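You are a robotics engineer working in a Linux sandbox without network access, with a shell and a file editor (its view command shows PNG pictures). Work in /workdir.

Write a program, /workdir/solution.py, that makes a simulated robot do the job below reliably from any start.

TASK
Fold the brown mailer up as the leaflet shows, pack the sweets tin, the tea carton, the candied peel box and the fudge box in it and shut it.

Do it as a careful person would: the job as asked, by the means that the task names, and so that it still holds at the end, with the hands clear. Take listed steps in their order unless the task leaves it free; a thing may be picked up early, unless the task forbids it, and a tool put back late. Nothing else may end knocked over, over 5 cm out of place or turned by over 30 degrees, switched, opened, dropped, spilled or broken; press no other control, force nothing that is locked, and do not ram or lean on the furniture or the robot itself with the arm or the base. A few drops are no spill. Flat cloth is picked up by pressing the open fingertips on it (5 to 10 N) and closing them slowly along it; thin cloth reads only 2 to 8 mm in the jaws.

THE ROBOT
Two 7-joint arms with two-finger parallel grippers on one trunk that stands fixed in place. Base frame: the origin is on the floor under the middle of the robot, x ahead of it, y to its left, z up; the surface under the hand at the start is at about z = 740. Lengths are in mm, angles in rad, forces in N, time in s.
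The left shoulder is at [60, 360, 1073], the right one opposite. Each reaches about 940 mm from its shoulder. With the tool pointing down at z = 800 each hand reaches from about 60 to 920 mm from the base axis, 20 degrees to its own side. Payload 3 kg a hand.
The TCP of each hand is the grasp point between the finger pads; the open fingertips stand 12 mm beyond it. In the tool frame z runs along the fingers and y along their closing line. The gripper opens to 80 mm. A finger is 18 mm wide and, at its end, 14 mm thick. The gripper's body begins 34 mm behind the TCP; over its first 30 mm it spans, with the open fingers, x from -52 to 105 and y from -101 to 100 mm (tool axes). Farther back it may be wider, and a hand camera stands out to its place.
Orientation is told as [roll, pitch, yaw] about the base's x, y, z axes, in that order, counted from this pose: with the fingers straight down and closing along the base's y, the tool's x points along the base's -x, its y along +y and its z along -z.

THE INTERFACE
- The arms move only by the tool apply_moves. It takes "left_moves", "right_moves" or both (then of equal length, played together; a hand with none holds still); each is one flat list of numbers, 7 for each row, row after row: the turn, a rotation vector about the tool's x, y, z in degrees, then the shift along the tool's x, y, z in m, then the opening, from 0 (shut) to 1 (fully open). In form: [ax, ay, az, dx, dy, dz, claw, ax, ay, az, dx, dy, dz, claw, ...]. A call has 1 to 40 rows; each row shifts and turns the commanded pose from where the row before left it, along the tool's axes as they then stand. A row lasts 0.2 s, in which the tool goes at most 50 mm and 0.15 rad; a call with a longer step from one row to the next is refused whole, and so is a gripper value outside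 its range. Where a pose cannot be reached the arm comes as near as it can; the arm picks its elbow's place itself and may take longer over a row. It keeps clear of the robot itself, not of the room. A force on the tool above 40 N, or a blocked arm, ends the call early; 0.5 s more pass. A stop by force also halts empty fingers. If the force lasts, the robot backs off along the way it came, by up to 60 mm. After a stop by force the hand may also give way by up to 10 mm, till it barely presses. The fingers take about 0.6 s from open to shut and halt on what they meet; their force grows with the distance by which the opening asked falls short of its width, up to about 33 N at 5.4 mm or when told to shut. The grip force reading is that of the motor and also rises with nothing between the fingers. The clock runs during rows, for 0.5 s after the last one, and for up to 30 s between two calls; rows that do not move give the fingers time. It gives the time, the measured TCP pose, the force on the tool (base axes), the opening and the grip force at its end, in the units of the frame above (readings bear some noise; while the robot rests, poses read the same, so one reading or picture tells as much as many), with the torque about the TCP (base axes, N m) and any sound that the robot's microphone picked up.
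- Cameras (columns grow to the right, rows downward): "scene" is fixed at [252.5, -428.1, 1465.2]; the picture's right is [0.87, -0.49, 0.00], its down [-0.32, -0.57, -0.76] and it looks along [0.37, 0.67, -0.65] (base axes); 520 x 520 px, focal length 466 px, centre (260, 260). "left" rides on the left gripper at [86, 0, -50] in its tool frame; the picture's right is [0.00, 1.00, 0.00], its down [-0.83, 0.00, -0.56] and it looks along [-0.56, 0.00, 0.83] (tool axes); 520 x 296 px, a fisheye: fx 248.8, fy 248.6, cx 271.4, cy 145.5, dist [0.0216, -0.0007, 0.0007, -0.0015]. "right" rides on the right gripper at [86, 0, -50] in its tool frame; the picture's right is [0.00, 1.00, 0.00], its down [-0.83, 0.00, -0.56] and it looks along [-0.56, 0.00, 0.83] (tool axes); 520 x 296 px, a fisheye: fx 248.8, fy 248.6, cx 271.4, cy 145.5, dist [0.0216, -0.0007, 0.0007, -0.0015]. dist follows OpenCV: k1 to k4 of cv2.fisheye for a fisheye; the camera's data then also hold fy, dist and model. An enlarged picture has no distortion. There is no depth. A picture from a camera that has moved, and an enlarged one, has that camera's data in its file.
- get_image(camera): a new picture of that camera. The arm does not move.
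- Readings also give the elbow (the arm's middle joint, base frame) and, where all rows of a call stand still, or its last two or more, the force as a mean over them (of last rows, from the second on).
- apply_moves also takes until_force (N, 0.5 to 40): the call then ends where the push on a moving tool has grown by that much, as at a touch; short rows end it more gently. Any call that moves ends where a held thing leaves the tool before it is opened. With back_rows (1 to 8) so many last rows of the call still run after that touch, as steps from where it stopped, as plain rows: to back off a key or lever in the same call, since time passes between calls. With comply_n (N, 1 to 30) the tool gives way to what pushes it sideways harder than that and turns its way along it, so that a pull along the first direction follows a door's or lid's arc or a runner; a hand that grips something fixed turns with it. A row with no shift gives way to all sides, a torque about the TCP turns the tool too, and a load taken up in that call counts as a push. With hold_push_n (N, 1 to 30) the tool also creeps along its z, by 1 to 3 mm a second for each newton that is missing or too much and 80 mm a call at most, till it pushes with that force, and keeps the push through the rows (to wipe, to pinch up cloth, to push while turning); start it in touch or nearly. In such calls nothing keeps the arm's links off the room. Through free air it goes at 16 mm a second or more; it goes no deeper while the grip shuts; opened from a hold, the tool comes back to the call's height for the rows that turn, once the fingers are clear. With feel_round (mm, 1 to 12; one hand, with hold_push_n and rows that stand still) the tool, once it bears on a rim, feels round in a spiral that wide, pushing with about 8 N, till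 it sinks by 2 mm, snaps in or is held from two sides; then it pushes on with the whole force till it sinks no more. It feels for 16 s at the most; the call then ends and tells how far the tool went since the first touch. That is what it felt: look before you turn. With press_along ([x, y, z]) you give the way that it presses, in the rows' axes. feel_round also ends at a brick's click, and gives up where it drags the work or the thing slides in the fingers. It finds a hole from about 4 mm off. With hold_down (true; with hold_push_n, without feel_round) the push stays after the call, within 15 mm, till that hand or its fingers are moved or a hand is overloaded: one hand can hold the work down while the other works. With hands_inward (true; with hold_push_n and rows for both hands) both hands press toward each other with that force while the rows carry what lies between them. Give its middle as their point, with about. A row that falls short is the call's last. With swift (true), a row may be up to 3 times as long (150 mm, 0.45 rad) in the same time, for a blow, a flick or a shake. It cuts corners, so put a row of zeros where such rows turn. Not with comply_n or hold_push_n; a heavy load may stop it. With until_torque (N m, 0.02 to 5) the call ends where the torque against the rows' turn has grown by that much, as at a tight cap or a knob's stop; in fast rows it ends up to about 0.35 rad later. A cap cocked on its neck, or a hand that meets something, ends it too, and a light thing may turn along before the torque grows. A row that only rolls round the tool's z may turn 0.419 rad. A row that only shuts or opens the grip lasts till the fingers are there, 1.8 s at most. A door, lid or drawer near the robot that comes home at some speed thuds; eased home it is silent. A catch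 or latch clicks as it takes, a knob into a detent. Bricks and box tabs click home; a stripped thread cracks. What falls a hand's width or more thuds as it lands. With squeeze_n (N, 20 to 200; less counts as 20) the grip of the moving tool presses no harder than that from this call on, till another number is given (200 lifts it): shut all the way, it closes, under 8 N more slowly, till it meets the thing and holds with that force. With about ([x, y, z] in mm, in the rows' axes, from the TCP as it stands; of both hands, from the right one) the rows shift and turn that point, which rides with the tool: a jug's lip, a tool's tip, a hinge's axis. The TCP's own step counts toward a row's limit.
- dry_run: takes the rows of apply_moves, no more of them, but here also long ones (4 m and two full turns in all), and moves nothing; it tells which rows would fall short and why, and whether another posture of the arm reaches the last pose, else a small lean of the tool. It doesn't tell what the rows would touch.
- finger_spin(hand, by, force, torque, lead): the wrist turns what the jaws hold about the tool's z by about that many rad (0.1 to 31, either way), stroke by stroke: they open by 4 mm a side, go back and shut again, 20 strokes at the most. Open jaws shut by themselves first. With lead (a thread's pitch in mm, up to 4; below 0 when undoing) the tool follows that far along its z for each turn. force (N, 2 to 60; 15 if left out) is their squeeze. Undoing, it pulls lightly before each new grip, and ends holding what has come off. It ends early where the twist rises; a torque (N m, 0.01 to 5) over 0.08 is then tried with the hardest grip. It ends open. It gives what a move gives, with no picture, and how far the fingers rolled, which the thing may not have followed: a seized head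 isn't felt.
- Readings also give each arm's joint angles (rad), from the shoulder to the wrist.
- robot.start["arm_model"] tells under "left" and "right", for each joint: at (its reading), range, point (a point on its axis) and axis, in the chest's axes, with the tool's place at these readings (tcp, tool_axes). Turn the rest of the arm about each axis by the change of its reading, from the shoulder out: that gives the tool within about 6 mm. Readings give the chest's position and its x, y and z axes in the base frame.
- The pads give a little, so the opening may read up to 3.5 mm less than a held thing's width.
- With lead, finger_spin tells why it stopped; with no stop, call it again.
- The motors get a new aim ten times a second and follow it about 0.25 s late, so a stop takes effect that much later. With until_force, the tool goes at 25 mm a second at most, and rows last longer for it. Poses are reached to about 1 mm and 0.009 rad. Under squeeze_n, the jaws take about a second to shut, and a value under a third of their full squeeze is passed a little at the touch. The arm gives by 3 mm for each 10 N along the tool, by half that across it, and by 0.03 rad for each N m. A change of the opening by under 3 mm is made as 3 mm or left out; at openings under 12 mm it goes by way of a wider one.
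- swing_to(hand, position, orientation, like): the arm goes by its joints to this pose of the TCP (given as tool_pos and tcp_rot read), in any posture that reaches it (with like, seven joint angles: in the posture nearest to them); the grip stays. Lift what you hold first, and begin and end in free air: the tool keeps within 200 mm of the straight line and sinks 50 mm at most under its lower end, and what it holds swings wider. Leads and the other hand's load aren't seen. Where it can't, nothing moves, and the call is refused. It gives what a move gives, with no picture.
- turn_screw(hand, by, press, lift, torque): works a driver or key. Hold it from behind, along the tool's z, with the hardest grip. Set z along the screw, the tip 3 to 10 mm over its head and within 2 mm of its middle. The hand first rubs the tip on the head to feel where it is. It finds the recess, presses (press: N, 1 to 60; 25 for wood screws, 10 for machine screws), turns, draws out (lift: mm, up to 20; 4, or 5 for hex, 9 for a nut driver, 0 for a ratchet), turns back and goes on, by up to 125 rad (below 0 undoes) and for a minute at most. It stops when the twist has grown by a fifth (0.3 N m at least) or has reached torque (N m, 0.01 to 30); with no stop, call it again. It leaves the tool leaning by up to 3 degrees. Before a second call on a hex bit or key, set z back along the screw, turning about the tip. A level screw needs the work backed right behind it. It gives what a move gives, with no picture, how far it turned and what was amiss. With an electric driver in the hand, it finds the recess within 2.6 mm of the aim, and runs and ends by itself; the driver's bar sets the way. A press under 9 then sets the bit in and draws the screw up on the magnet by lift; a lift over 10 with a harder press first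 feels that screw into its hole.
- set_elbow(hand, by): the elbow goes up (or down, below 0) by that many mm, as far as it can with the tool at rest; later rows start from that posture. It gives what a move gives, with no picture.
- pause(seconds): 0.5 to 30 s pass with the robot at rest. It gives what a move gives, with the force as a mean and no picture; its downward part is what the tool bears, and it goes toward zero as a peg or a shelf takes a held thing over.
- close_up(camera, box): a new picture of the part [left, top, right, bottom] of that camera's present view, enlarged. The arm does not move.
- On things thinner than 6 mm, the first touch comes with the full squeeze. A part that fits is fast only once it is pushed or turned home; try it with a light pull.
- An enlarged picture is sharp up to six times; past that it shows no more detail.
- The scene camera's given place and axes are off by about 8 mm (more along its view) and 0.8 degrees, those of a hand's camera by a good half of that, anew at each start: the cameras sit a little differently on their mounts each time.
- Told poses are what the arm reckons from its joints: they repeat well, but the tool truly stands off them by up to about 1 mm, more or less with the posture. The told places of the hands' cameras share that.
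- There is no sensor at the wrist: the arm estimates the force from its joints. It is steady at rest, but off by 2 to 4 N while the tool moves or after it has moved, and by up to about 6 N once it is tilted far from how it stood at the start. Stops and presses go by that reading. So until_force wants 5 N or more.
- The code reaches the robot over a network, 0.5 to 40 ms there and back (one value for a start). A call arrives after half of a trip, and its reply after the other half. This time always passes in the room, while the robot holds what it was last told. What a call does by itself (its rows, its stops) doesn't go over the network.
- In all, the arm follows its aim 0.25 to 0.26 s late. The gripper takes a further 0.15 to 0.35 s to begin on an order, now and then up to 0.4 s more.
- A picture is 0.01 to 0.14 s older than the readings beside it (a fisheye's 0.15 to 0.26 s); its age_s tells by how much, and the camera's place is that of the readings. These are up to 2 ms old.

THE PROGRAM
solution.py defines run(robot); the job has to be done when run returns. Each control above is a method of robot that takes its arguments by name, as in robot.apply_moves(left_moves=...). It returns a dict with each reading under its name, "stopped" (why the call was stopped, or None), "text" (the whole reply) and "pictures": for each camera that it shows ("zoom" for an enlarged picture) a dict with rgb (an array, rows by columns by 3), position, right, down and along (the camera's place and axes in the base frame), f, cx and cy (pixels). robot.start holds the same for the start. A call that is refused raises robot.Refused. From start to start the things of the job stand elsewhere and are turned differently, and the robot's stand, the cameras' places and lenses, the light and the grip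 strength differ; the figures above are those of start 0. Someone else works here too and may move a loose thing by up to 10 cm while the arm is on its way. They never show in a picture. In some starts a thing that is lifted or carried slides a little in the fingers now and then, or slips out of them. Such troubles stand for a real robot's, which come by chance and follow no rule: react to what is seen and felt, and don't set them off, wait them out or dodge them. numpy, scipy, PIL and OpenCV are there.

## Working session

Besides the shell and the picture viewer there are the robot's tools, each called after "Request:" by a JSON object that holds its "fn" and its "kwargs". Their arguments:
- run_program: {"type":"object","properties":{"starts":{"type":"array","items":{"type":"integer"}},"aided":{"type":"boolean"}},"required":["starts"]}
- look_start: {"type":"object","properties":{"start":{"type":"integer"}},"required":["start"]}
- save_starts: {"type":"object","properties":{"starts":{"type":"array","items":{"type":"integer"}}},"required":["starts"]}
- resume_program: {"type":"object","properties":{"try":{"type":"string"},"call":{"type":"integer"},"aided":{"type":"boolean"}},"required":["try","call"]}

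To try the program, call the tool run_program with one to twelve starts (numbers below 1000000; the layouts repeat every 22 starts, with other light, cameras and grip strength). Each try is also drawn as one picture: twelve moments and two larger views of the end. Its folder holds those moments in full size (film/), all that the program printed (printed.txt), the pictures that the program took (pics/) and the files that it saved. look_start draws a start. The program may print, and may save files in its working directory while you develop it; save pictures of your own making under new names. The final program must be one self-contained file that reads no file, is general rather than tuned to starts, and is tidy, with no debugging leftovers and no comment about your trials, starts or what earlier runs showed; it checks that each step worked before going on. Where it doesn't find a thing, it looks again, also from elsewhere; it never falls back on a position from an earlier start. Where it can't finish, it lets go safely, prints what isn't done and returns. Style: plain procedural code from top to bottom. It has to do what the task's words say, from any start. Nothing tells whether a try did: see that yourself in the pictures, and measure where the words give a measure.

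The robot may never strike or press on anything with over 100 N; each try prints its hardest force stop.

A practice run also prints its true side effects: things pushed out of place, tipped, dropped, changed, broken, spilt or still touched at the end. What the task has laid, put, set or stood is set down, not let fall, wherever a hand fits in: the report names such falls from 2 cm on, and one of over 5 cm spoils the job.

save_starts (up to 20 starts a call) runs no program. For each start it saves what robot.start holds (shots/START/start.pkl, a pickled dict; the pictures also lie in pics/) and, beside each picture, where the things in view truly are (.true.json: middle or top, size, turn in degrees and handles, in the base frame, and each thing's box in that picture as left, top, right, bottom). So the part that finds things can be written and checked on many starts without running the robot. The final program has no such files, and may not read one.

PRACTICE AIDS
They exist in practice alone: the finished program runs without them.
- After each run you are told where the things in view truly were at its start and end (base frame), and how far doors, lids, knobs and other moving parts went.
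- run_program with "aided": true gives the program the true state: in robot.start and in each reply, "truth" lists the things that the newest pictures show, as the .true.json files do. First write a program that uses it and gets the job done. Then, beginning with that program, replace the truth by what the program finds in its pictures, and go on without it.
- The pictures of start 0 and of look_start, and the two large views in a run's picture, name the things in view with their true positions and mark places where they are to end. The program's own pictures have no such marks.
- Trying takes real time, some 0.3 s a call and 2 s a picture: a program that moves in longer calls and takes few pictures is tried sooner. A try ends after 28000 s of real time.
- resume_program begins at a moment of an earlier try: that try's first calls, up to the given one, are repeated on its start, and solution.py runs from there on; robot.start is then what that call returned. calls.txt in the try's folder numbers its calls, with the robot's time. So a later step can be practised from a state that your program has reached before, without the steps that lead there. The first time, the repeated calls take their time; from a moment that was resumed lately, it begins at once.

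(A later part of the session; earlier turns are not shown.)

```bash
cd /workdir; cat src/f_plan.py src/g_look.py
```

```text
# ---------------------------------------------------------------- where the mailer should lie

def spot(state):
    return np.array([state['x'], state['y'], state['yaw']])


def put(state, where):
    return {**state, **dict(zip(('x', 'y', 'yaw'), where))}


def at_spots(spots, points):
    """Points of the mailer's frame in the base frame, for each of many spots (x, y, yaw)."""
    (c, s), (x, y, z) = cs(spots[..., 2:]), np.asarray(points, float).T
    return np.stack([spots[..., :1] + c * x - s * y, spots[..., 1:2] + s * x + c * y, TABLE + z + 0 * c], -1)


def glide(start, end, count):
    """Spots on the way from one to another, with the middle of the blank going straight."""
    t = np.linspace(0, 1, count + 1)[1:, None]
    start, end = start[..., None, :], end[..., None, :]
    spots = start + t * np.concatenate([(end - start)[..., :2], wrap((end - start)[..., 2:])], -1)
    first, middle, last = (at_spots(where, [(0, 60, 0)])[..., 0, :2] for where in (start, spots, end))
    spots[..., :2] += first + t * (last - first) - middle
    return spots


def outline(state):
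    """Points along the edges of the mailer's pieces, in its own frame."""
    frames = pieces(put(state, (0, 0, 0)))
    return np.vstack([carry(T, SLABS[name].points[::4]) for name, T in frames.items()]) - (0, 0, TABLE)


def in_the_way(spots, card, edge):
    """A cost for card that runs into other things, and for a base that is not this far from the table's edge."""
    points = at_spots(spots, card)
    fixed = np.maximum(0, 1 - room_gap(points, ('wall', 'tall', 'low')) / 16) ** 2
    loose = np.maximum(0, 1 - room_gap(points, ('goods',)) / 12) ** 2
    base = seen_from(S.table, at_spots(spots, [(-93, -59, 0), (93, -59, 0), (93, 59, 0), (-93, 59, 0)]))[..., 0]
    return 2 * fixed.sum(-1) + 0.5 * loose.sum(-1) + (np.maximum(0, edge - base.min(-1)) / 8) ** 2


def brushing(spots, path):
    """A cost for a hand that comes close to other things on its path."""
    balls = [hand_balls(pose.T[:3, :3], pose.T[:3, 3], pose.gap) for pose in path]
    middles, radii = (np.concatenate(part) for part in zip(*balls))
    kept = np.unique(np.round(np.c_[middles / 16, radii]), axis=0, return_index=True)[1]
    points = at_spots(spots, middles[kept])
    gap = np.minimum(room_gap(points, ('wall', 'tall')) - 18, room_gap(points, ('low', 'goods')) - 6)
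    return (np.maximum(0, radii[kept] - gap).max(-1) / 8) ** 2


def stretching(spots, hand, path):
    """A quick guess at the strain of a path, by how far it takes the wrist from the shoulder."""
    wrists = at_spots(spots, [backed(pose, 210).T[:3, 3] for pose in path]) - S.arms[hand].point[1]
    far = np.linalg.norm(wrists, axis=-1)
    return (np.maximum(0, np.maximum(far - 730, 330 - far)).max(-1) / 20) ** 2


def effort(strokes, state, limit=np.inf):
    """How hard strokes are on a mailer in this state. The sum is broken off at the limit."""
    total = 0
    for hand, path in legs(strokes).values():
        if total < limit:
            total += brushing(spot(state), path) + ease(hand, path, state, False)
    return total


def easiest_way(step, state, limit=np.inf):
    """The least effort with which a step can be done, and its strokes."""
    best, chosen = limit, step.strokes(step.hands[-1])
    for strokes in map(step.strokes, step.hands):
        cost = effort(strokes, state, best) if best > 0.3 else np.inf
        if cost < best:
            best, chosen = cost, strokes
    return best, chosen


def outlook(number):
    """The steps from this one on: each with the state that it will meet, and whether it is bound to this spot."""
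    state, ahead = dict(S.mailer), []
    for i, step in enumerate(STEPS[number:], number):
        ahead.append((step, state, i == number or not STEPS[number].creases))
        state = after(step, state)
    return ahead


def best_spot(spots, costs, ahead, edge):
    """Of spots with their own costs, the one at which the steps ahead are easiest."""
    rough = costs.copy()
    for step, state, bound in ahead:
        kept = np.argsort(rough)[:400 if rough.any() else None] if step != ahead[0][0] else np.arange(len(spots))
        card = in_the_way(spots[kept], outline(state), edge)
        ways = np.min([sum(brushing(spots[kept], path) + stretching(spots[kept], hand, path)
                           for hand, path in legs(step.strokes(hand)).values()) for hand in step.hands], 0)
        spots, costs, rough = spots[kept], costs[kept] + (card if bound else 0), rough[kept]
        rough += card + ways if bound else 0.2 * np.minimum(5, card + ways)
    best, chosen = np.inf, None
    for tried in range(24):
        i = np.argmin(rough)
        if rough[i] > best - 0.3 or (tried >= 8 and best < 6):
            break
        total = costs[i]
        for step, state, bound in ahead:
            if total < best:
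                cost = easiest_way(step, put(state, spots[i]), best - total if bound else 5)[0]
                total += cost if bound else 0.2 * cost
        if total < best:
            best, chosen = total, spots[i]
        rough[np.linalg.norm((spots - spots[i]) / (35, 35, 9), axis=1) < 1] = np.inf
    if chosen is None:
        raise Trouble('there is no place on the table where the arms can do it')
    return chosen, best


def awkward(spots):
    """A mild cost for spots that are not in front of the robot, with the lid away from it."""
    bearing = np.degrees(np.arctan2(spots[:, 1], spots[:, 0]))
    return ((np.hypot(spots[:, 0], spots[:, 1]) - 500) / 120) ** 2 + (wrap(spots[:, 2] + 90 - 0.4 * bearing) / 30) ** 2


def spot_at_edge():
    """A spot where the front wall juts over the table's edge, so that a finger can get under it."""
    v, yaw = (values.ravel() for values in np.meshgrid(np.arange(-400, 600, 12), np.arange(-130, -49, 4)))
    c, s = cs(yaw)
    spots = carry(S.table, np.c_[-120.5 * s - 38 * np.abs(c) - 35, v, 0 * v])
    spots[:, 2] = yaw + heading(S.table)
    far = np.linalg.norm((spots - spot(S.mailer))[:, :2], axis=1) / 300 + np.abs(wrap(spots[:, 2] - S.mailer['yaw'])) / 90
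    return best_spot(spots, 0.3 * awkward(spots) + far + (c / 0.25) ** 2, outlook(0)[:1], -30)


def spot_for(number):
    """A spot to which the mailer can be slid, and that suits this step and, if possible, the later ones."""
    spots = spot(S.mailer) + np.mgrid[-320:321:20, -320:321:20, -48:49:8].reshape(3, -1).T
    spots = spots[awkward(spots) < 4]
    spots = spots[in_the_way(spots, outline(S.mailer), 12) < 6]
    way = in_the_way(glide(spot(S.mailer), spots, 4)[:, :3], outline(S.mailer), -30).mean(1)
    grip_ease = np.min([stretching(spots, hand, [front_grip(hand)]) for hand in HANDS], 0)
    return best_spot(spots, 0.5 * awkward(spots) + way + grip_ease, outlook(number), 12)


def overhang():
    """How far the flat front wall juts over the table's edge, at the least, where a finger would lift it."""
    return -seen_from(S.table, carry(place(), [(-38, -120.5, 0), (38, -120.5, 0)]))[:, 0].max()


def way_to(goal_spot):
    """Spots by which the flat blank gets to the goal with the least contact with other things."""
    start, card, random = spot(S.mailer), outline(S.mailer)[::2], np.random.default_rng(0)
    best = glide(start, goal_spot, 3)[:2]
    for spread in (1, 0.7, 0.45, 0.3, 0.15):
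        vias = best + spread * random.normal(size=(250, 2, 3)) * (60, 60, 20)
        vias[0] = best
        stops = np.concatenate([np.tile(start, (250, 1, 1)), vias, np.tile(goal_spot, (250, 1, 1))], 1)
        ways = glide(stops[:, :-1], stops[:, 1:], 6)
        lengths = np.linalg.norm(np.dstack([np.diff(stops[..., :2], axis=1), 3.5 * wrap(np.diff(stops[..., 2]))]), axis=2)
        pick = np.argmin((lengths * (1 + in_the_way(ways, card, -25).mean(2))).sum(1))
        best = vias[pick]
    return np.vstack([glide(a, b, 1 + int(length / 20)) for a, b, length in
                      zip(stops[pick], stops[pick, 1:], lengths[pick])])


def in_corner(corner, side, facing, out=0, z=0):
    """A shut finger in a corner of the blank's outline, or so far out of it."""
    (x, y), (c, s) = CORNERS[corner][0], cs(CORNERS[corner][1])
    return tips(side * (x + out * c), y + out * s, z, facing * side * 90)


def carry_strokes(fingers, spots):
    """Two shut fingers enclose the flat blank by corners of its outline and shove it along."""
    def both(step, T, *offsets):
        return Stroke({hand: [moved(at, in_corner(*finger, *offset)) for at in T for offset in offsets]
                       for hand, finger in fingers.items()}, step)

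    frames = [within(flat(*where)) for where in spots]
    return [*(reach(hand, in_corner(*finger, 16, 50)) for hand, finger in fingers.items()),
            both(20, [np.eye(4)], (14, 8)), both(4, [np.eye(4)], (14, 0), (0, 0)), both(12, frames, (0, 0)),
            both(6, frames[-1:], (5, 0), (7, 10)), both(30, frames[-1:], (7, 70))]


def shove(spots):
    """The strokes that take the blank farthest along these spots with one setting of the fingers, and its way."""
    spots = np.vstack([spot(S.mailer), spots])
    options = []
    for corners, side, facings in product(CORNER_PAIRS, (1, -1), ((1, 1), (1, -1), (-1, 1))):
        fingers = {hand: (corner, side * SIDE[hand], facing) for hand, corner, facing in zip(HANDS, corners, facings)}
        poses = {hand: in_corner(*finger) for hand, finger in fingers.items()}
        left, right = points = [at_spots(spots, [pose.T[:3, 3]])[:, 0] for pose in poses.values()]
        cost = sum(brushing(spots, [pose]) + stretching(spots, hand, [pose]) for hand, pose in poses.items())
        cost += (np.maximum(0, 140 - left[:, 1] + right[:, 1]) / 40) ** 2 + 0.5 * (min(facings) < 0)
        cost += (np.maximum(0, -6 - seen_from(S.table, points)[..., 0].min(0)) / 5) ** 2
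        worst = np.maximum.accumulate(cost)
        options += [(worst[n] + 6 * (1 - n / (len(spots) - 1)) + 2 * (n < len(spots) - 1), n, fingers)
                    for n in range(len(spots) - 1, 0, -3)]
    best, chosen = 25, None
    for cost, n, fingers in sorted(options, key=lambda option: option[0])[:60]:
        if cost < best - 0.3:
            strokes = carry_strokes(fingers, spots[1:n + 1])
            cost += effort(strokes, S.mailer, best - cost)
            if cost < best:
                best, chosen = cost, (strokes, spots[:n + 1])
    if not chosen:
        raise Trouble('the fingers cannot get at the blank')
    return chosen


def relocate(strokes, way):
    """Plays strokes that move the mailer along a way, and sees how far it got."""
    try:
        play(strokes, company=False)
    except Trouble as trouble:
        print(f'While moving the mailer: {trouble}.')
        back_off()
    inspect([put(S.mailer, way[i]) for i in (-1, 0, len(way) // 2)])


def bring_to_edge():
    """Shoves the flat blank to where its front wall can be lifted."""
    target = None
    for _ in range(6):
        if 22 < overhang() < 52 and easiest_way(STEPS[0], S.mailer)[0] < (3 if target is None else 8):
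            return
        if target is None:
            target = spot_at_edge()[0]
        relocate(*shove(way_to(target)))
    raise Trouble("the blank does not get to the table's edge")


def make_room(number):
    """Slides the mailer by its front wall if this step would be hard to do where it lies."""
    ahead = outlook(number)
    cost = sum(easiest_way(step, state)[0] + in_the_way(spot(state), outline(state), 8)
               for step, state, bound in ahead if bound)
    if cost > 2.5:
        target, better = spot_for(number)
        if better < cost + 2:
            way = np.vstack([spot(S.mailer), glide(spot(S.mailer), target, 6)])
            relocate(easiest_way(Step('', lambda hand: slide_strokes(hand, way), HANDS, []), S.mailer)[1], way)



# ---------------------------------------------------------------- looking at the mailer

def lookout(hand):
    """A pose beside the mailer from which the hand's camera sees all of it."""
    side, yaw = SIDE[hand], S.mailer['yaw']
    if S.mailer.get('back wall', 0) < 30:
        middle, height, lean = 40, 220, 6
    else:
        middle, height, lean = (-50, 230, 26) if S.mailer.get(f'{hand} outer wall', 0) > 60 else (-40, 260, 12)
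    x, y, _ = carry(place(), (0, middle, 0))
    askew = wrap(yaw + 90 - 0.4 * np.degrees(np.arctan2(y, x)))
    view = flat(x, y, yaw - askew + np.clip(askew, -25, 25))
    return moved(within(view), tips(side * 220, 0, height, side * 90, 0, side * lean, 80))


def look_at_mailer():
    """Draws the hands aside, the one that is farther in last, and takes pictures."""
    for hand in sorted(HANDS, key=lambda hand: -SIDE[hand] * here(hand).T[0, 3]):
        look_from(hand, lookout(hand))
    wait(0.5)
    return [take('left'), take('right'), take('scene', surface(S.mailer))]


def scan(views, state, crease):
    """The state with one crease at the angle that the pictures bear out best."""
    angles = np.append(np.arange(-48 if 'ear' in crease else 0, 141, 4), state.get(crease, 0))
    scores = [support(views, {**state, crease: angle}, 4) for angle in angles]
    return {**state, crease: angles[np.argmax(scores + 5 * np.exp(-((angles - angles[-1]) / 15) ** 2))]}


def refine(views, state, creases):
    """Fits the mailer's place, the given creases with those that hang on them, and then all that is raised."""
    state = fit(views, state, dict(x=15, y=15, yaw=5), (16, 9, 5))[0]
    for name, (parent, *_) in PANELS.items():
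        if name in creases or (parent in creases and 'ear' in name):
            state = scan(views, state, name)
    raised = {name: 5 for name, (parent, *_) in PANELS.items() if state.get(name) or state.get(parent, 0) > 30}
    return fit(views, state, dict(x=5, y=5, yaw=2, **raised), (7, 4, 2.5, 2))


def locate(views, guesses, creases=()):
    """Finds the mailer in the pictures, near one of the guesses or else where it has been pushed to."""
    def best(fits):
        return max(fits, key=lambda found: support(views, found[0]))

    found = best(refine(views, guess, creases) for guess in guesses)
    if found[1] < 0.5:
        shifts = product(guesses[:2], range(-100, 101, 50), range(-100, 101, 50), (-16, 0, 16))
        rough = best(fit(views, put(guess, spot(guess) + shift), dict(x=25, y=25, yaw=9), (30, 16, 8))
                     for guess, *shift in shifts)[0]
        found = best([found, refine(views, rough, [name for name in PANELS if rough.get(name) or name in creases])])
    S.mailer = found[0]
    return found[1]


def inspect(guesses, creases=()):
    """Finds anew where the mailer and the goods lie, and how the creases stand."""
    S.mailer = guesses[0]
    views = look_at_mailer()
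    if locate(views, guesses, creases) < 0.35:
        views += look_round()
        if locate(views, guesses, creases) < 0.25:
            raise Trouble('the mailer is not to be made out')
    if not folded('back wall'):
        for name in S.goods:
            find_goods(views, name, 110, 0.55)
        map_uncovered(views)
```

```bash
cd /workdir; cat src/h_pack.py dev/tail0.py dev/lg.py dev/common.py
```

```text
# ---------------------------------------------------------------- packing

def grasp(item, yaw, z=0, gap=0, lean=16):
    """The hand at one of the goods, or so far above. At yaw 0 and 180 it holds it by its width."""
    return moved(within(place(item)) @ frame(rz(90 + yaw), (0, 0, z)), tips(0, 0, 10, 0, lean, 0, gap))


def clearance(path):
    """A cost for a hand that comes close to other things or to the mailer on its path."""
    path = dense(path, 40, 0.3)
    middles, radii = zip(*(hand_balls(pose.T[:3, :3], pose.T[:3, 3], pose.gap) for pose in path))
    card = cKDTree(seen_from(place(), surface(S.mailer))).query(np.array(middles))[0]
    return brushing(spot(S.mailer), path) + (np.maximum(0, radii[0] + 22 - card).max() / 8) ** 2


def carrying(item):
    """The easiest way to take one of the goods low over the table to the box: its cost, hand, yaw and path."""
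    gap, options = GOODS[item['name']][0][1] + 22, []
    for yaw in (0, 180):
        down, up = [grasp(item, yaw, z, gap) for z in (90, 0)], grasp(item, yaw, 36, gap)
        ways = []
        for (x, y), swerve in product(((-190, -15), (190, -15), (0, -170)), (0, 70, 140)):
            entry = tips(x, y, 46, 0, 16, 0, gap)
            middle = between(up, entry, 2)[0]
            way = [up, shifted(middle, *swerve * unit((middle.T[:3, 3] - (0, 60, 0)) * (1, 1, 0))), entry]
            length = sum(np.linalg.norm((a.T - b.T)[:3, 3]) for a, b in zip(way, way[1:]))
            ways.append((clearance(down + way) + length / 400, way))
        cost, way = min(ways, key=lambda option: option[0])
        onward = [over_slot(side, 85, gap) for side in (1, -1)]
        options += [(cost + ease(hand, down + way + onward), hand, yaw, way) for hand in HANDS]
    return min(options, key=lambda option: option[0])


def setting_aside(item, target, yaw, lean):
    """Poses to straddle one of the goods, and to carry it to the target. By its length, one finger goes first."""
    length, width, _ = GOODS[item['name']][0]
    at = within(place(item)) @ frame(rz(90 + yaw), (0, 0, 0))

    def pad(x, z, roll):
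        tilt = frame(np.eye(3), (length / 2 + x - 40, 0, z)) @ pivot((40, 0, 10), ry(roll))
        return moved(at @ tilt, tips(0, 0, 10, 0, lean, 0, 80))

    if yaw % 180:
        down = [pad(7, 90, 13), pad(7, 0, 13), pad(-2, 0, 13), pad(-0.5, 0, 0), grasp(item, yaw, 0, 80, lean)]
    else:
        down = [grasp(item, yaw, z, width + 22, lean) for z in (90, 0)]
    return down, [grasp(state, yaw, z, 0, lean) for state, z in ((item, 30), (target, 30), (target, 1))]


def fetching(item):
    """The easiest way to bring one of the goods to where it can be taken for the box: cost, hand, yaw, lean, target."""
    spots = spot(item) + np.mgrid[-280:281:35, -280:281:35, -60:61:30].reshape(3, -1).T
    middles = at_spots(spots, [(0, 0, 0)])[:, 0]
    room = np.minimum(room_gap(middles), cKDTree(surface(S.mailer)[:, :2]).query(middles[:, :2])[0] - 50)
    room = np.minimum(room, seen_from(S.table, middles)[:, 0])
    paths = [[tips(0, 0, 10, yaw, 16, 0, 68)] for yaw in (90, -90)]
    rough = np.linalg.norm((spots - spot(item)) / (200, 200, 120), axis=1) + (np.maximum(0, 75 - room) / 8) ** 2
    rough += np.min([brushing(spots, path) + stretching(spots, hand, path) for path in paths for hand in HANDS], 0)
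    targets = []
    for _ in range(8):
        i = np.argmin(rough)
        targets.append((rough[i] + carrying(put(item, spots[i]))[0], put(item, spots[i])))
        rough[np.linalg.norm((spots - spots[i]) / (60, 60, 40), axis=1) < 1] = np.inf
        if targets[-1][0] < 2.5:
            break
    later, target = min(targets, key=lambda option: option[0])
    best = (np.inf,)
    for lean, yaw in product((16, 30, 42), (0, 180, 90, -90)):
        path = sum(setting_aside(item, target, yaw, lean), [])
        cost = later + clearance(path) + lean / 30 + 0.5 * bool(yaw % 180)
        for hand in HANDS:
            if cost < best[0]:
                best = min(best, (cost + ease(hand, path), hand, yaw, lean, target), key=lambda option: option[0])
    return best


def without(name, plan):
    """Plans for one of the goods, with only the others as things to keep clear of."""
    item = S.goods.pop(name)
    map_goods()
    result = plan(item)
    S.goods[name] = item
    map_goods()
    return result


def sight(hand, name, hover):
    """Looks at one of the goods from close above. Gives it as it lies now, if that is near where it was."""
    before = S.goods[name]
    stage(hand, hover)
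    wait(0.5)
    if not find_goods([take(hand)], name, 130):
        del S.goods[name]
        raise Trouble('it is not where it was')
    item = S.goods[name]
    item['yaw'] = before['yaw'] + wrap(item['yaw'] - before['yaw'], 180)
    if np.linalg.norm((spot(item) - spot(before)) / (20, 20, 12)) > 1:
        raise Trouble('it does not lie as it did')
    return item


def pick_up(hand, down, size):
    if move({hand: [opened(down[0], down[0].gap), backed(down[1], 25)]}, 25, touch=9) or move({hand: down[1:]}, 5, 0.05, 9):
        raise Trouble('a finger has met something')
    if abs(grip(hand) + 1.5 - size) > 4:
        raise Trouble('the fingers have missed it')
    S.holding = hand


def set_down(hand, path):
    """Lowers what the hand holds along a path until it rests, lets go and rises."""
    move({hand: path}, 2, touch=6)
    grip(hand, min(80, S.reply[f'{hand}_opening'] + 6.5))
    S.holding = None
    move({hand: [backed(here(hand), 85)]}, 25)


def bring_nearer(name, hand, yaw, lean, target):
    down, onward = setting_aside(S.goods[name], target, yaw, lean)
    down, onward = setting_aside(sight(hand, name, down + onward), target, yaw, lean)
    pick_up(hand, down, GOODS[name][0][0 if yaw % 180 else 1])
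    move({hand: [*onward[:2], shifted(onward[2], z=6)]}, 25)
    S.goods[name] = target
    set_down(hand, onward[2:])


def held_offset(hand, name, view):
    """How far along its length what the hand holds sits off the middle of the fingers."""
    level = measured(hand) @ np.linalg.inv(tips(0, 0, 10, 0, 16).T)
    state = dict(name=name, x=level[0, 3], y=level[1, 3], z=level[2, 3] - TABLE, yaw=heading(level) + 90)
    found, share = fit([view], state, dict(x=10, y=10, z=2), (25, 14, 8, 4, 2))
    return (place(found)[:3, 3] - level[:3, 3]) @ level[:3, 1] if share > 0.4 else 0


def put_in(name, hand, yaw, way):
    """Takes one of the goods to the box and sets it down in the half that is less full."""
    width = GOODS[name][0][1]
    side = min(S.piles, key=S.piles.get)
    down = [grasp(S.goods[name], yaw, z, width + 22) for z in (90, 0)]
    item = sight(hand, name, down + way + [over_slot(side, 85, width)])
    pick_up(hand, [grasp(item, yaw, z, width + 22) for z in (90, 0)], width)
    move({hand: [grasp(item, yaw, 36), *(opened(pose, 0) for pose in way[1:])]}, 35)
    entry = way[-1].T[:3, 3] * (1, 1, 0)
    for _ in range(3):
        wait(0.5)
        views = [take(camera) for camera in HANDS]
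        locate(views, [S.mailer])
        offset = held_offset(hand, name, views[HANDS.index(hand)])
        if abs(S.reply[f'{hand}_opening'] + 1.5 - width) > 4 or abs(offset) > 22:
            raise Trouble('it has slipped in the fingers')
        high, near, low = (shifted(over_slot(side, z), y=-offset) for z in (85, S.piles[side] + 13, S.piles[side] + 1))
        outside = tips(*entry[:2] * 0.8, 92, 0, 16)
        move({hand: [outside, high]}, 35)
        if not move({hand: [near]}, 5, touch=7) or here(hand).T[2, 3] < 66:
            set_down(hand, [low])
            S.piles[side] += 20
            del S.goods[name]
            return move({hand: [opened(outside, S.gap[hand])]}, 35)
        move({hand: [high, outside, opened(way[-1], 0)]}, 30)
    raise Trouble('it does not go into the box')


def in_box(name, views):
    """Tells whether the pictures show the colour of one of the goods inside the box."""
    inside = table_grid(place(), (-64, 65), (-36, 45), 4, 30)
    return max(from_above([view], [likeness(view, name) > 0.6], inside)[0].mean() for view in views) > 0.06


def look_for(name):
    """Looks for one of the goods in the box and all over the table, from more places until it is found."""
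    views = look_at_mailer()
    locate(views, [S.mailer])
    if in_box(name, views):
        S.piles[min(S.piles, key=S.piles.get)] += 20
        return S.packed.append(name)
    for x, y in ((-330, 0), (330, 0), (-330, 230), (330, 230), (0, -150)):
        hand = 'right' if x > 0 else 'left'
        look_from(hand, tips(x, y - 130, 300, 0, -15, gap=80))
        wait(0.5)
        views.append(take(hand))
        if find_goods(views, name):
            return


def pack():
    """Packs the goods, always the one that is easiest to take."""
    for _ in range(20):
        left = [name for name in GOODS if name not in S.packed]
        if not left:
            return
        name = next((name for name in left if name not in S.goods), None)
        try:
            if name:
                look_for(name)
                continue
            plans = {name: without(name, carrying) for name in left}
            name = min(left, key=lambda name: plans[name][0])
            cost, hand, *way = plans[name]
            other = without(name, fetching) if cost > 4 else (np.inf,)
            hand = other[1] if other[0] + 1 < cost else hand
            look_from(OTHER[hand], lookout(OTHER[hand]))
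            if other[0] + 1 < cost:
                bring_nearer(name, *other[1:])
            else:
                put_in(name, hand, *way)
                S.packed.append(name)
        except Trouble as trouble:
            print(f'While packing the {name}: {trouble}.')
            if S.holding:
                S.goods.pop(name, None)
            back_off()
    raise Trouble('not all of the goods are packed')



# ---- development only
import pickle, time, traceback
np.set_printoptions(precision=1, suppress=True, linewidth=200)
class Spy:
    def __init__(s, robot):
        s.r = robot; s.start = robot.start; s.Refused = robot.Refused; s.truth = {}; s.fresh = {}; s.n = 0; s.shots = []; s.states = {}; s.note(robot.start)
    def note(s, r):
        for t in r.get('truth', []): s.truth[t['name']] = t
    def __getattr__(s, name):
        def call(**kw):
            s.n += 1
            try: r = getattr(s.r, name)(**kw)
            except s.Refused as e: s.n -= 1; print('REFUSED', name, str(e)[:120]); raise
            s.note(r)
            if r.get('stopped') and 'as was asked' not in r['stopped']: print('   STOP', s.n, name, r['stopped'][:90])
            if name in ('get_image', 'close_up'):
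                for t in r.get('truth') or []: s.fresh[t['name']] = t
                s.shots.append(dict(n=s.n, camera=kw['camera'], picture=list(r['pictures'].values())[0], truth=r.get('truth'), reply={k: v for k, v in S.reply.items() if k not in ('pictures', 'text', 'truth')}, gap=dict(S.gap), mailer=dict(getattr(S, 'mailer', {})), tag=getattr(S, 'tag', ''), mounts=dict(S.mounts), goods=dict(getattr(S, 'goods', {}))))
            else: s.fresh = {}
            open('log.txt', 'a').write(f'{s.n} {name} ' + repr({k: v for k, v in r.items() if k not in ('pictures', 'truth', 'text')}) + '\n')
            return r
        return call
def short(st):
    return f"({st['x']:.1f},{st['y']:.1f},{st['yaw']:.1f}) " + ' '.join(f"{''.join(w[0] for w in k.split())}={v:.0f}" for k, v in st.items() if k in PANELS and abs(v) > 2.5)
def off_truth():
    T = S.robot.fresh
    if 'brown mailer' not in T: return ''
    t = T['brown mailer']; d = seen_from(flat(*t['centre'][:2], t['yaw']), place()[:3, 3])
    out = f" | off {d[0]:.1f},{d[1]:.1f},{wrap(S.mailer['yaw'] - t['yaw']):.1f}" + (f" tilt {t['tilt']}" if t['tilt'] else '')
    for k, v in T.items():
        c = k[13:].replace('lid wing', 'wing').replace('tuck flap', 'tuck')
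        if 'now' in v and c in PANELS and abs(v['now'] - S.mailer.get(c, 0)) > 4: out += f" {''.join(w[0] for w in c.split())}!{v['now']:.0f}"
    return out
_move, _locate, _fold, _run, _survey = move, locate, fold, run, survey
def move(paths, step=40, spin=0.14, touch=None):
    r = _move(paths, step, spin, touch)
    for h in paths:
        f = np.linalg.norm(S.reply[f'{h}_force'])
        if f > 27: print(f'   force {h} {f:.0f} at call {S.robot.n}')
    return r
def locate(views, guesses, creases=()):
    q = _locate(views, guesses, creases)
    print(f"[{S.robot.n} t={S.reply['clock']:.0f}] q{q:.2f}", short(S.mailer), f'c{S.clicks}' if S.clicks else '', off_truth()); return q
def survey():
    _survey(); print(f"[{S.robot.n}] survey", short(S.mailer), off_truth(), {k[:3]: tuple(spot(v).round().astype(int).tolist()) for k, v in S.goods.items()})
def fold(number):
    S.tag = STEPS[number].name; print('--', number, 'at call', S.robot.n)
    S.robot.states[S.robot.n] = pickle.dumps((number, {k: v for k, v in vars(S).items() if k not in ('robot', 'reply')}))
    _fold(number)
def run(robot):
    spy = Spy(robot); t0 = time.time()
    try: globals().get('main', _run)(spy)
    except Exception: print(traceback.format_exc())
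    pickle.dump(dict(start=robot.start, shots=spy.shots, truth=spy.truth, states=spy.states), open('shots.pkl', 'wb'))
    print('real', round(time.time() - t0), 'cpu', round(time.process_time()), 'clock', S.reply['clock'])
import sys,numpy as np
from numpy import array
np.set_printoptions(precision=0,suppress=True,linewidth=200)
run,a,b=sys.argv[1],int(sys.argv[2]),int(sys.argv[3])
for l in open(f'/workdir/runs/{run}/log.txt'):
    n,name,r=l.split(' ',2)
    if a<=int(n)<=b and name not in('get_image','close_up'):
        r=eval(r,{'array':array,'np':np})
        print(n,name[:5],r['clock'],' | '.join(f"{h[0]} {r[h+'_tool_pos'][0]:.1f} {r[h+'_tool_pos'][1]:.1f} {r[h+'_tool_pos'][2]-740:.1f} F{array(r[h+'_force'])} o{r[h+'_opening']:.1f}" for h in('left','right')),(r['stopped'] or '')[:30],r.get('heard') or '')
import sys,pickle,json,glob,time,os; sys.path.insert(0,'/workdir/dev')
for f in sorted(glob.glob('/workdir/src/[a-y]_*.py')): exec(compile(open(f).read(),f,'exec'))
from PIL import Image
np.set_printoptions(precision=1,suppress=True,linewidth=200)
def things(i):
    return {t['name']:t for f in glob.glob(f'/workdir/shots/{i}/pics/*.true.json') for t in json.load(open(f))['things']}
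def draw(v,state,k=2,im=None):
    if im is None: im=cv2.resize(v.picture['rgb'],None,fx=k,fy=k,interpolation=cv2.INTER_CUBIC); im[cv2.resize(v.usable,None,fx=k,fy=k)<0.5]//=2
    e=rim(v,state)
    for p,f in zip(e.pixels,e.free):
        cv2.circle(im,tuple(np.round((p+0.5)*k-0.5).astype(int).tolist()),1,(255,0,0) if f else (0,0,255),-1)
    return im
def reset(s):
    S.cast={}; S.mounts={c:np.zeros(6) for c in('left','right','scene')}; S.gap={'left':80,'right':80}; S.reply=s; S.layers={}; load_arms(s); S.aim={h:measured(h) for h in HANDS}
def save(ims,n,name='pics/a.png'):
    ims=list(ims); H=max(i.shape[0] for i in ims); W=max(i.shape[1] for i in ims)
    ims=[np.pad(i,((0,H-i.shape[0]),(0,W-i.shape[1]),(0,0))) for i in ims]
    while len(ims)%n: ims.append(np.zeros_like(ims[0]))
    Image.fromarray(np.vstack([np.hstack(ims[i:i+n]) for i in range(0,len(ims),n)])).save('/workdir/'+name)
def ortho(v,T,xr,yr,cell,z=0):
    p=project(v,table_grid(T,xr,yr,cell,z)); return (cv2.remap(v.picture['rgb'],p.astype('f4'),None,cv2.INTER_LINEAR)*(0.4+0.6*(sample(v.usable,p)>0.9)[...,None])).astype('u1')
def load_run(run):
    d=pickle.load(open(f'/workdir/runs/{run}/shots.pkl','rb')); return d
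def views_of(d,shots=None,start=True):
    reset(d['start']); V=[make_view(c,p) for c,p in d['start']['pictures'].items()]; S.scene=[v for v in V if v.camera=='scene'][0]
    if not start: V=[]
    for s in (d['shots'] if shots is None else shots):
        S.reply=s['reply']; S.gap=s['gap']; V.append(make_view(s['camera'],s['picture']))
    return V
def true_state(T,name='brown mailer'):
    t=T[name]; return dict(name=name.replace('brown ',''),x=t['centre'][0],y=t['centre'][1],yaw=t['yaw'])
```

```bash
cd /workdir; cat src/c_see.py src/d_room.py; ls runs | tail -8; ls runs/075_start1 | head -20
```

```text
# ---------------------------------------------------------------- pictures

def make_view(camera, picture):
    """A picture with its colours split into hue, set right for the camera's cast, and brightness."""
    log = np.log(picture['rgb'].astype(np.float32) + 8)
    hue = cv2.GaussianBlur(log[..., (0, 2)] - log[..., 1:2], (0, 0), 0.6)
    light = log.mean(2)
    if camera not in S.cast:
        S.cast[camera] = np.median(hue[(np.abs(hue).max(2) < 0.22) & (light > 4.1)], 0) - TABLE_HUE / 4
    usable = cv2.erode((light > 2.7).astype(np.float32), np.ones((3, 3)))
    if camera in HANDS:
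        for u, v, reach in ((picture['cx'] + k * (18 + 1.2 * S.gap[camera]), 243, 40) for k in (-1, 1)):
            cv2.circle(usable, (int(u), v), reach, 0, -1)
        usable[245:] = 0
    view = SimpleNamespace(camera=camera, picture=picture, hue=(hue - S.cast[camera]).astype(np.float32),
                           light=light, usable=usable, likeness={},
                           axes=np.array([picture[k] for k in ('right', 'down', 'along')]).T)
    for hand in set(HANDS) - {camera}:
        middles, radii = arm_now(hand)
        ahead = seen_from(eye(view), middles)
        sizes = 1.15 * picture['f'] * radii / np.maximum(ahead[:, 2], radii)
        for pixel, size, depth in zip(project(view, middles), sizes, ahead[:, 2]):
            if depth > 60:
                cv2.circle(usable, (int(pixel[0]), int(pixel[1])), int(size), 0, -1)
    return view


def take(camera, points=None):
    """A new view; the scene camera's is enlarged to the given points."""
    if points is None:
        return make_view(camera, S.robot.get_image(camera=camera)['pictures'][camera])
    pixels = project(S.scene, points)
    size = S.scene.light.shape[::-1]
    half = min(np.ptp(pixels, axis=0).max() / 2 + 15, min(size) / 2)
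    middle = np.clip((pixels.min(0) + pixels.max(0)) / 2, half, np.array(size) - half)
    box = [int(v) for v in (*(middle - half), *(middle + half))]
    return make_view(camera, S.robot.close_up(camera=camera, box=box)['pictures']['zoom'])


def likeness(view, name):
    """How much each pixel has the colour of the card or of one of the goods, from 0 to 1."""
    if name not in view.likeness:
        line = (GOODS[name][1] if name in GOODS else CARD_HUE) - TABLE_HUE
        size = np.linalg.norm(line)
        along = (view.hue - TABLE_HUE) @ line / size ** 2
        across = np.abs((view.hue - TABLE_HUE) @ (line[1], -line[0])) / size ** 2
        if name in GOODS:
            like = np.clip(along / 0.6, 0, 1) * np.clip(3 - 8 * across / (np.abs(along) + 0.2), 0, 1)
        else:
            like = np.clip(np.minimum(along, 6 - 2.5 * along), 0, 1) * np.clip(3 - 6 * across, 0, 1)
        view.likeness[name] = like.astype(np.float32)
    return view.likeness[name]


def eye(view, mounts=None):
    """The camera's frame, with the error of its mount taken out."""
    error = (mounts or S.mounts)[view.camera]
    T = frame(view.axes, view.picture['position'])
    return T @ frame(rx(error[3]) @ ry(error[4]) @ rz(error[5]), error[:3])


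def project(view, points, mounts=None):
    picture = view.picture
    p = seen_from(eye(view, mounts), points)
    radius = np.hypot(p[..., 0], p[..., 1]) + 1e-9
    angle = np.arctan2(radius, p[..., 2])
    if picture.get('model') == 'fisheye':
        bent = np.minimum(angle, 1.5)
        bent = bent * (1 + sum(k * bent ** (2 * i + 2) for i, k in enumerate(picture['dist'])))
    else:
        bent = np.tan(np.minimum(angle, 1.5))
    focal = np.array([picture['f'], picture.get('fy', picture['f'])])
    return p[..., :2] * (bent / radius)[..., None] * focal + (picture['cx'] - 0.5, picture['cy'] - 0.5)


def sample(image, pixels):
    return cv2.remap(image, np.atleast_3d(pixels).reshape(len(pixels), -1, 2).astype(np.float32), None,
                     cv2.INTER_LINEAR)


def first_hit(frames, origin, rays):
    """For each ray, how far it goes till it meets one of the pieces."""
    nearest = np.full(len(rays), 9999.0)
    for name, T in frames.items():
        piece = SLABS[name]
        start, ways = seen_from(T, origin), rays @ T[:3, :3]
        far = (piece.half - start[2]) / np.where(np.abs(ways[:, 2]) < 1e-6, 1e-6, ways[:, 2])
        inside = ((start[:2] + far[:, None] * ways[:, :2]) @ piece.normals.T < piece.limits + 0.5).all(1)
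        nearest = np.where(inside & (far > 0), np.minimum(nearest, far), nearest)
    return nearest


def rim(view, state):
    """The edges of a thing as a view would show them: points, outward ways, and which lie against the room."""
    frames = pieces(state)
    origin = eye(view)[:3, 3]
    names, local, points, ways = [], [], [], []
    for name, T in frames.items():
        piece = SLABS[name]
        start = seen_from(T, origin)
        way = unit(np.cross(piece.tangents, piece.points - start))
        way *= np.sign(np.cross(piece.tangents, (0, 0, 1))[:, None] @ way[..., None] + 1e-9)[:, 0]
        edge = piece.points + np.sign(way) * (0, 0, piece.half)
        names += [name] * len(edge)
        local.append(edge)
        points.append(carry(T, edge))
        ways.append(way @ T[:3, :3].T)
    names, local, points, ways = np.array(names), np.vstack(local), np.vstack(points), np.vstack(ways)
    depth = np.linalg.norm(points - origin, axis=1)
    pixels = project(view, points)
    across = project(view, points + ways) - pixels
    scale = np.linalg.norm(across, axis=1)
    ahead, beside, beyond = (first_hit(frames, origin, unit(points + out * ways - origin)) for out in (0, 2, 4))
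    free = beyond > 9000
    shown = (ahead > depth - 6) & (free | (2 * beside - beyond > depth + 12)) & (scale > 0.05)
    shown &= sample(view.usable, pixels)[:, 0] > 0.9
    return SimpleNamespace(names=names[shown], local=local[shown], pixels=pixels[shown], scale=scale[shown],
                           across=unit(across[shown]), free=free[shown])


def measure(view, state, reach):
    """Where the picture has a thing's edges, searched within reach of where the state puts them.

    Against the room an edge is told by the colour, and against the thing itself by the brightness.
    """
    edges = rim(view, state)
    if not len(edges.pixels):
        return None
    span = np.maximum(reach * edges.scale, 2)[:, None]
    offsets = np.arange(-int(span.max()) - 4, int(span.max()) + 5)
    along = edges.pixels[:, None] + offsets[:, None] * edges.across[:, None]
    like = sample(likeness(view, state['name']), along)
    fade, shade = (ndimage.correlate1d(profile, np.array([1, 1, 1, 0, -1, -1, -1]) / 3, mode='nearest')
                   for profile in (like, sample(view.light, along)))
    drop = np.where(edges.free[:, None], fade, np.minimum(2.5 * np.abs(shade), 0.6) * (np.abs(fade) < 0.4) * like)
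    drop *= ndimage.minimum_filter1d(sample(view.usable, along), 7) > 0.9
    best = np.argmax(drop * np.exp(-0.5 * (offsets / span) ** 2) * (np.abs(offsets) <= span), 1)
    for _ in range(3):
        best = np.clip(best, 1, len(offsets) - 2)
        a, b, c = around = np.array([drop[np.arange(len(best)), best + k] for k in (-1, 0, 1)])
        peak, best = best, best + around.argmax(0) - 1
    shift = offsets[peak] + np.clip(0.5 * (a - c) / np.minimum(a - 2 * b + c, -1e-3), -0.5, 0.5)
    return SimpleNamespace(**vars(edges), view=view, found=edges.pixels + shift[:, None] * edges.across,
                           weight=np.where(b > 0.2, b, 0), near=np.exp(-0.5 * (shift / span[:, 0]) ** 2))


def support(views, state, reach=2.5):
    """How far the pictures bear a state out: edges that are found count for it, missing ones against it."""
    marks = [mark for mark in (measure(view, state, reach) for view in views) if mark]
    return sum((np.minimum(1, 2 * mark.weight) * mark.near - np.where(mark.free, 0.5, 0.3)).sum() for mark in marks)


def misfit(marks, state, mounts):
    """How many pixels each measured edge lies off the model."""
    frames = pieces(state)
    errors = []
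    for mark in marks:
        points = np.zeros_like(mark.local)
        for name, T in frames.items():
            points[mark.names == name] = carry(T, mark.local[mark.names == name])
        errors.append(((project(mark.view, points, mounts) - mark.found) * mark.across).sum(1))
    return np.concatenate(errors)


def fit(views, state, spread, reaches=(12, 6, 3, 2), cameras=()):
    """Fits a thing's outline to the pictures. Spread names what is free, and how uncertain it is.

    The mounts of the given cameras are fitted along with it. Gives the new state, and the share of the
    edges in view that the pictures bear out.
    """
    keys = list(spread)
    sigma = np.concatenate([list(spread.values())] + [[6] * 3 + [0.6] * 3 if camera == 'scene' else
                                                      [3.5] * 3 + [0.4] * 3 for camera in cameras])

    def unpack(x):
        values = x * sigma
        mounts = dict(zip(cameras, values[len(keys):].reshape(-1, 6)))
        return {**state, **{key: state.get(key, 0) + v for key, v in zip(keys, values)}}, {**S.mounts, **mounts}

    x = np.concatenate([np.zeros(len(keys))] + [S.mounts[camera] for camera in cameras]) / sigma
    for reach in reaches:
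        now, S.mounts = unpack(x)
        marks = [mark for mark in (measure(view, now, reach) for view in views) if mark]
        if not marks:
            return state, 0
        weight, scale = (np.concatenate([getattr(mark, key) for mark in marks]) for key in ('weight', 'scale'))
        error = misfit(marks, *unpack(x))
        slope = np.array([misfit(marks, *unpack(x + 0.01 * e)) - error for e in np.eye(len(x))]).T / 0.01
        for _ in range(4):
            trust = weight / (1 + (error / np.maximum(0.7, reach * scale / 3)) ** 2) / 9
            change = -np.linalg.solve(slope.T * trust @ slope + np.eye(len(x)), slope.T @ (trust * error) + x)
            x, error = x + change, error + slope @ change
    now, S.mounts = unpack(x)
    good = (weight > 0) & (np.abs(error) < np.maximum(1.2, 1.5 * scale))
    return now, good.sum() / max(len(good), 20 if state['name'] in GOODS else 150)


def table_grid(T, x_range, y_range, cell, z=0):
    """Points over a part of the table, as rows along the frame's x and columns along its y."""
    x, y = np.meshgrid(np.arange(*x_range, cell), np.arange(*y_range, cell), indexing='ij')
    return carry(T, np.dstack([x, y, np.full(x.shape, z)]))


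def from_above(views, images, points):
    """The mean of the views' images at the given points, and how many views show each point."""
    total = count = 0
    for view, image in zip(views, images):
        pixels = project(view, points)
        shown = sample(view.usable, pixels) > 0.9
        total, count = total + shown * sample(image.astype(np.float32), pixels), count + shown
    return total / np.maximum(count, 1), count


def footprint(state, T, x_range, y_range, cell):
    """A mask of what a thing covers, on the grid of table_grid."""
    mask = np.zeros((len(np.arange(*x_range, cell)), len(np.arange(*y_range, cell))), np.uint8)
    for name, piece in pieces(state).items():
        corners = SLABS[name].corners
        corners = seen_from(T, carry(piece, np.c_[corners, np.zeros(len(corners))]))[:, :2]
        cv2.fillPoly(mask, [np.int32(16 * (corners - (x_range[0], y_range[0]))[:, ::-1] / cell)], 1, shift=4)
    return mask


def search(views, name, T, grid, allowed=None):
    """Where on a grid a thing's outline best matches its colour. Gives its state and the match, 1 at best."""
    half, ring, height, period = (72, 16, 16, 180) if name in GOODS else (330, 30, 3, 360)
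    cell = grid[2]
    like, count = from_above(views, [likeness(view, name) ** 2 for view in views], table_grid(T, *grid, height))
    like = np.pad((2 * like - 1) * (count > 0), half // cell).astype(np.float32)
    best = -np.inf
    for yaw in range(0, period, 4):
        state = dict(name=name, x=0, y=0, yaw=yaw)
        mask = footprint(state, flat(0, 0, 0), (-half, half + 1), (-half, half + 1), cell)
        template = 2.0 * mask - cv2.dilate(mask, np.ones((2 * ring // cell + 1,) * 2))
        match = cv2.matchTemplate(like, np.float32(template / np.abs(template).sum()), cv2.TM_CCORR)
        _, score, _, (j, i) = cv2.minMaxLoc(match, allowed)
        if score > best:
            best = score
            at = T @ frame(rz(yaw), (grid[0][0] + i * cell, grid[1][0] + j * cell, 0))
    return dict(name=name, x=at[0, 3], y=at[1, 3], yaw=heading(at)), best


# ---------------------------------------------------------------- the room

def find_table(views):
    """The table's frame: its origin on the front edge, where the floor's colour ends, and x across that edge."""
    cell, x_range, y_range = 5, (-100, 1000), (-900, 900)
    points = table_grid(flat(0, 0, 0), x_range, y_range, cell)
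    bare = cv2.dilate(footprint(S.mailer, flat(0, 0, 0), x_range, y_range, cell), np.ones((9, 9))) == 0
    slopes = np.zeros((2, *bare.shape))
    for view in views:
        floor, shown = from_above([view], [np.minimum(1, 2 * likeness(view, 'mailer'))], points)
        slopes += np.gradient(cv2.GaussianBlur(floor, (0, 0), 1)) * ndimage.binary_erosion(bare & (shown > 0), None, 3)
    best = -np.inf
    for yaw in np.arange(-75, 75, 0.5):
        way = np.array(cs(yaw))
        bins = np.maximum(0, points[..., :2] @ way / 3).astype(int)
        drop = ndimage.gaussian_filter1d(np.bincount(bins.ravel(), -np.tensordot(way, slopes, 1).ravel()), 2)
        drop = drop[40:int(way @ (S.mailer['x'], S.mailer['y']) / 3)]
        if len(drop) and drop.max() > best:
            best, table = drop.max(), flat(*way * (3 * (np.argmax(drop) + 40.5)), yaw)
    return table


def distances(mask):
    return ndimage.distance_transform_edt(~mask) * MAP[2] if mask.any() else np.full(mask.shape, 999.0)


def off_table(views):
    """A map of how far the hue is from that of the table round the blank; NaN where no view shows it."""
    points = table_grid(S.table, *MAP)
    near = distances(footprint(S.mailer, S.table, *MAP) > 0)
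    ring = (near > 15) & (near < 90) & (seen_from(S.table, points)[..., 0] > 20)
    maps = []
    for view in views:
        pixels = project(view, points)
        hue, shown = sample(view.hue, pixels), sample(view.usable, pixels) > 0.9
        table = hue[ring & shown & (np.abs(hue).max(2) < 0.15)]
        if len(table) > 100:
            maps.append(np.ma.array(hue - np.median(table, 0), mask=np.dstack([~shown] * 2)))
    hue = np.ma.median(np.ma.array(maps), 0).filled(np.nan)
    return hue[..., 0] - hue[..., 1], np.abs(hue).max(2)


def map_room(views):
    """Maps the wall at the table's end, and the tall and the low things on the table. Finds the goods."""
    warmth, tint = off_table(views)
    u, v = np.moveaxis(seen_from(S.table, table_grid(S.table, *MAP))[..., :2], -1, 0)
    profile = np.percentile(np.nan_to_num(warmth, nan=0.06)[(u[:, 0] > 20) & (u[:, 0] < 450)], 35, axis=0)
    rise = np.roll(ndimage.minimum_filter1d(profile, 15), -9) - np.roll(ndimage.median_filter(profile, 7), 5)
    rise[(v[0] < seen_from(S.table, place()[:3, 3])[1] + 200) | (v[0] > MAP[1][1] - 60)] = 0
    beyond = v >= (v[0, np.argmax(rise > 0.9 * rise.max())] + 4 if rise.max() > 0.03 else np.inf)
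    top = (u > 15) & (distances(beyond) > 15) & (distances(footprint(S.mailer, S.table, *MAP) > 0) > 10)
    pale = ndimage.binary_opening(top & ~(tint < 0.055) & ~(tint > 0.17), np.ones((6, 6)))
    taken = ndimage.binary_opening(top & ~(tint < 0.065), np.ones((2, 2)))
    tall = taken & (distances(pale) < 50)
    S.layers = dict(wall=(2000, distances(beyond)), tall=(350, distances(tall)))
    S.free = np.uint8((u > 0) & ~beyond & ~tall)
    S.goods = {}
    for name in GOODS:
        find_goods(views, name, least=0.35)
    blobs = ndimage.label(taken & ~tall & (S.layers['goods'][1] > 16))[0]
    S.layers['low'] = (55, distances((blobs > 0) & (np.bincount(blobs.ravel())[blobs] > 160)))


def map_uncovered(views):
    """Adds the coloured things to the map that lay under the blank or that it has drawn along."""
    points = table_grid(S.table, *MAP)
    tint, shown = from_above(views, [(np.abs(view.hue).max(2) > 0.6) for view in views], points)
    near = distances(footprint(S.mailer, S.table, *MAP) > 0) < 120
    taken = ndimage.binary_opening((tint > 0.9) & near & (S.free > 0) & (S.layers['goods'][1] > 40), np.ones((3, 3)))
    S.layers['low'] = (55, np.minimum(S.layers['low'][1], distances(taken)))


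def find_goods(views, name, radius=None, least=0.4):
    """Searches for one of the goods, if need be only round its last place. Tells whether the pictures show it."""
    allowed = S.free
    if radius:
        allowed = allowed * (np.linalg.norm(table_grid(S.table, *MAP) - place(S.goods[name])[:3, 3], axis=2) < radius)
    state, match = search(views, name, S.table, MAP, allowed)
    if match > least:
        S.goods[name] = fit(views, state, dict(x=8, y=8, yaw=10), (10, 6, 3, 2))[0]
    map_goods()
    return match > least


def map_goods():
    covered = sum((footprint(state, S.table, *MAP) for state in S.goods.values()), np.zeros_like(S.free))
    S.layers['goods'] = (22, distances(covered > 0))


def easiest(hand, paths, bias=0.3):
    """Of paths in order of preference, the one that suits the arm best."""
    best, chosen = np.inf, paths[0]
    for i, path in enumerate(paths):
        if bias * i < best:
            cost = ease(hand, path) + bias * i
            if cost < best:
                best, chosen = cost, path
    return chosen


def look_from(hand, pose):
    """Takes a hand to a pose, or as near to it as suits its arm."""
    shoulder = seen_from(place(), S.arms[hand].point[0])
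    way = unit((shoulder - pose.T[:3, 3]) * (1, 1, 0))
    paths = [[shifted(pose, *way * pull + (0, 0, rise))]
             for pull, rise in ((0, 0), (0, 50), (60, 0), (-60, 30), (120, 30), (-120, 60), (180, 60))]
    try:
        stage(hand, easiest(hand, paths, 0.5))
    except Trouble as trouble:
        print(f'While going to look: {trouble}.')


def look_round():
    """Looks at the mailer and the table round it from high in front and from the sides."""
    middle = carry(place(), (0, 55, 0))
    ahead = within(flat(*middle[:2], np.degrees(np.arctan2(middle[1], middle[0])) * 0.8 - 96))
    views = []
    for where in (lambda side: tips(side * 170, -170, 340, 0, -19, gap=80),
                  lambda side: tips(side * 190, -30, 230, side * 90, gap=80)):
        for hand in sorted(HANDS, key=lambda hand: np.linalg.norm(S.aim[hand][:2, 3] - middle[:2])):
            look_from(hand, moved(ahead, where(SIDE[hand])))
        wait(0.5)
        views += [take(hand) for hand in HANDS]
    return views + [take('scene', surface(S.mailer))]


def survey():
    """Finds the blank and maps the table. The blank's known outline also shows how the cameras sit."""
    views = [make_view(camera, picture) for camera, picture in S.robot.start['pictures'].items()]
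    S.scene = next(view for view in views if view.camera == 'scene')
    for _ in range(3):
        S.mailer = search(views, 'mailer', flat(0, 0, 0), ((100, 1050), (-750, 750), 6))[0]
        S.mailer = fit(views, S.mailer, dict(x=30, y=30, yaw=10), (30, 20, 12, 6, 3), CAMERAS)[0]
        views += look_round()
        S.mailer, share = fit(views, S.mailer, dict(x=10, y=10, yaw=3), (8, 5, 3, 2, 2), CAMERAS)
        if share > 0.55:
            S.table = find_table(views)
            return map_room(views)
        views, S.mounts = views[-5:], {camera: np.zeros(6) for camera in CAMERAS}
    raise Trouble('the blank is not to be seen')

073_start11
073_start13
073_start7
074_start2
075_start1
075_start11
075_start2
075_start3
calls.txt
film
film.png
log.txt
pics
printed.txt
shots.pkl
solution.py
```

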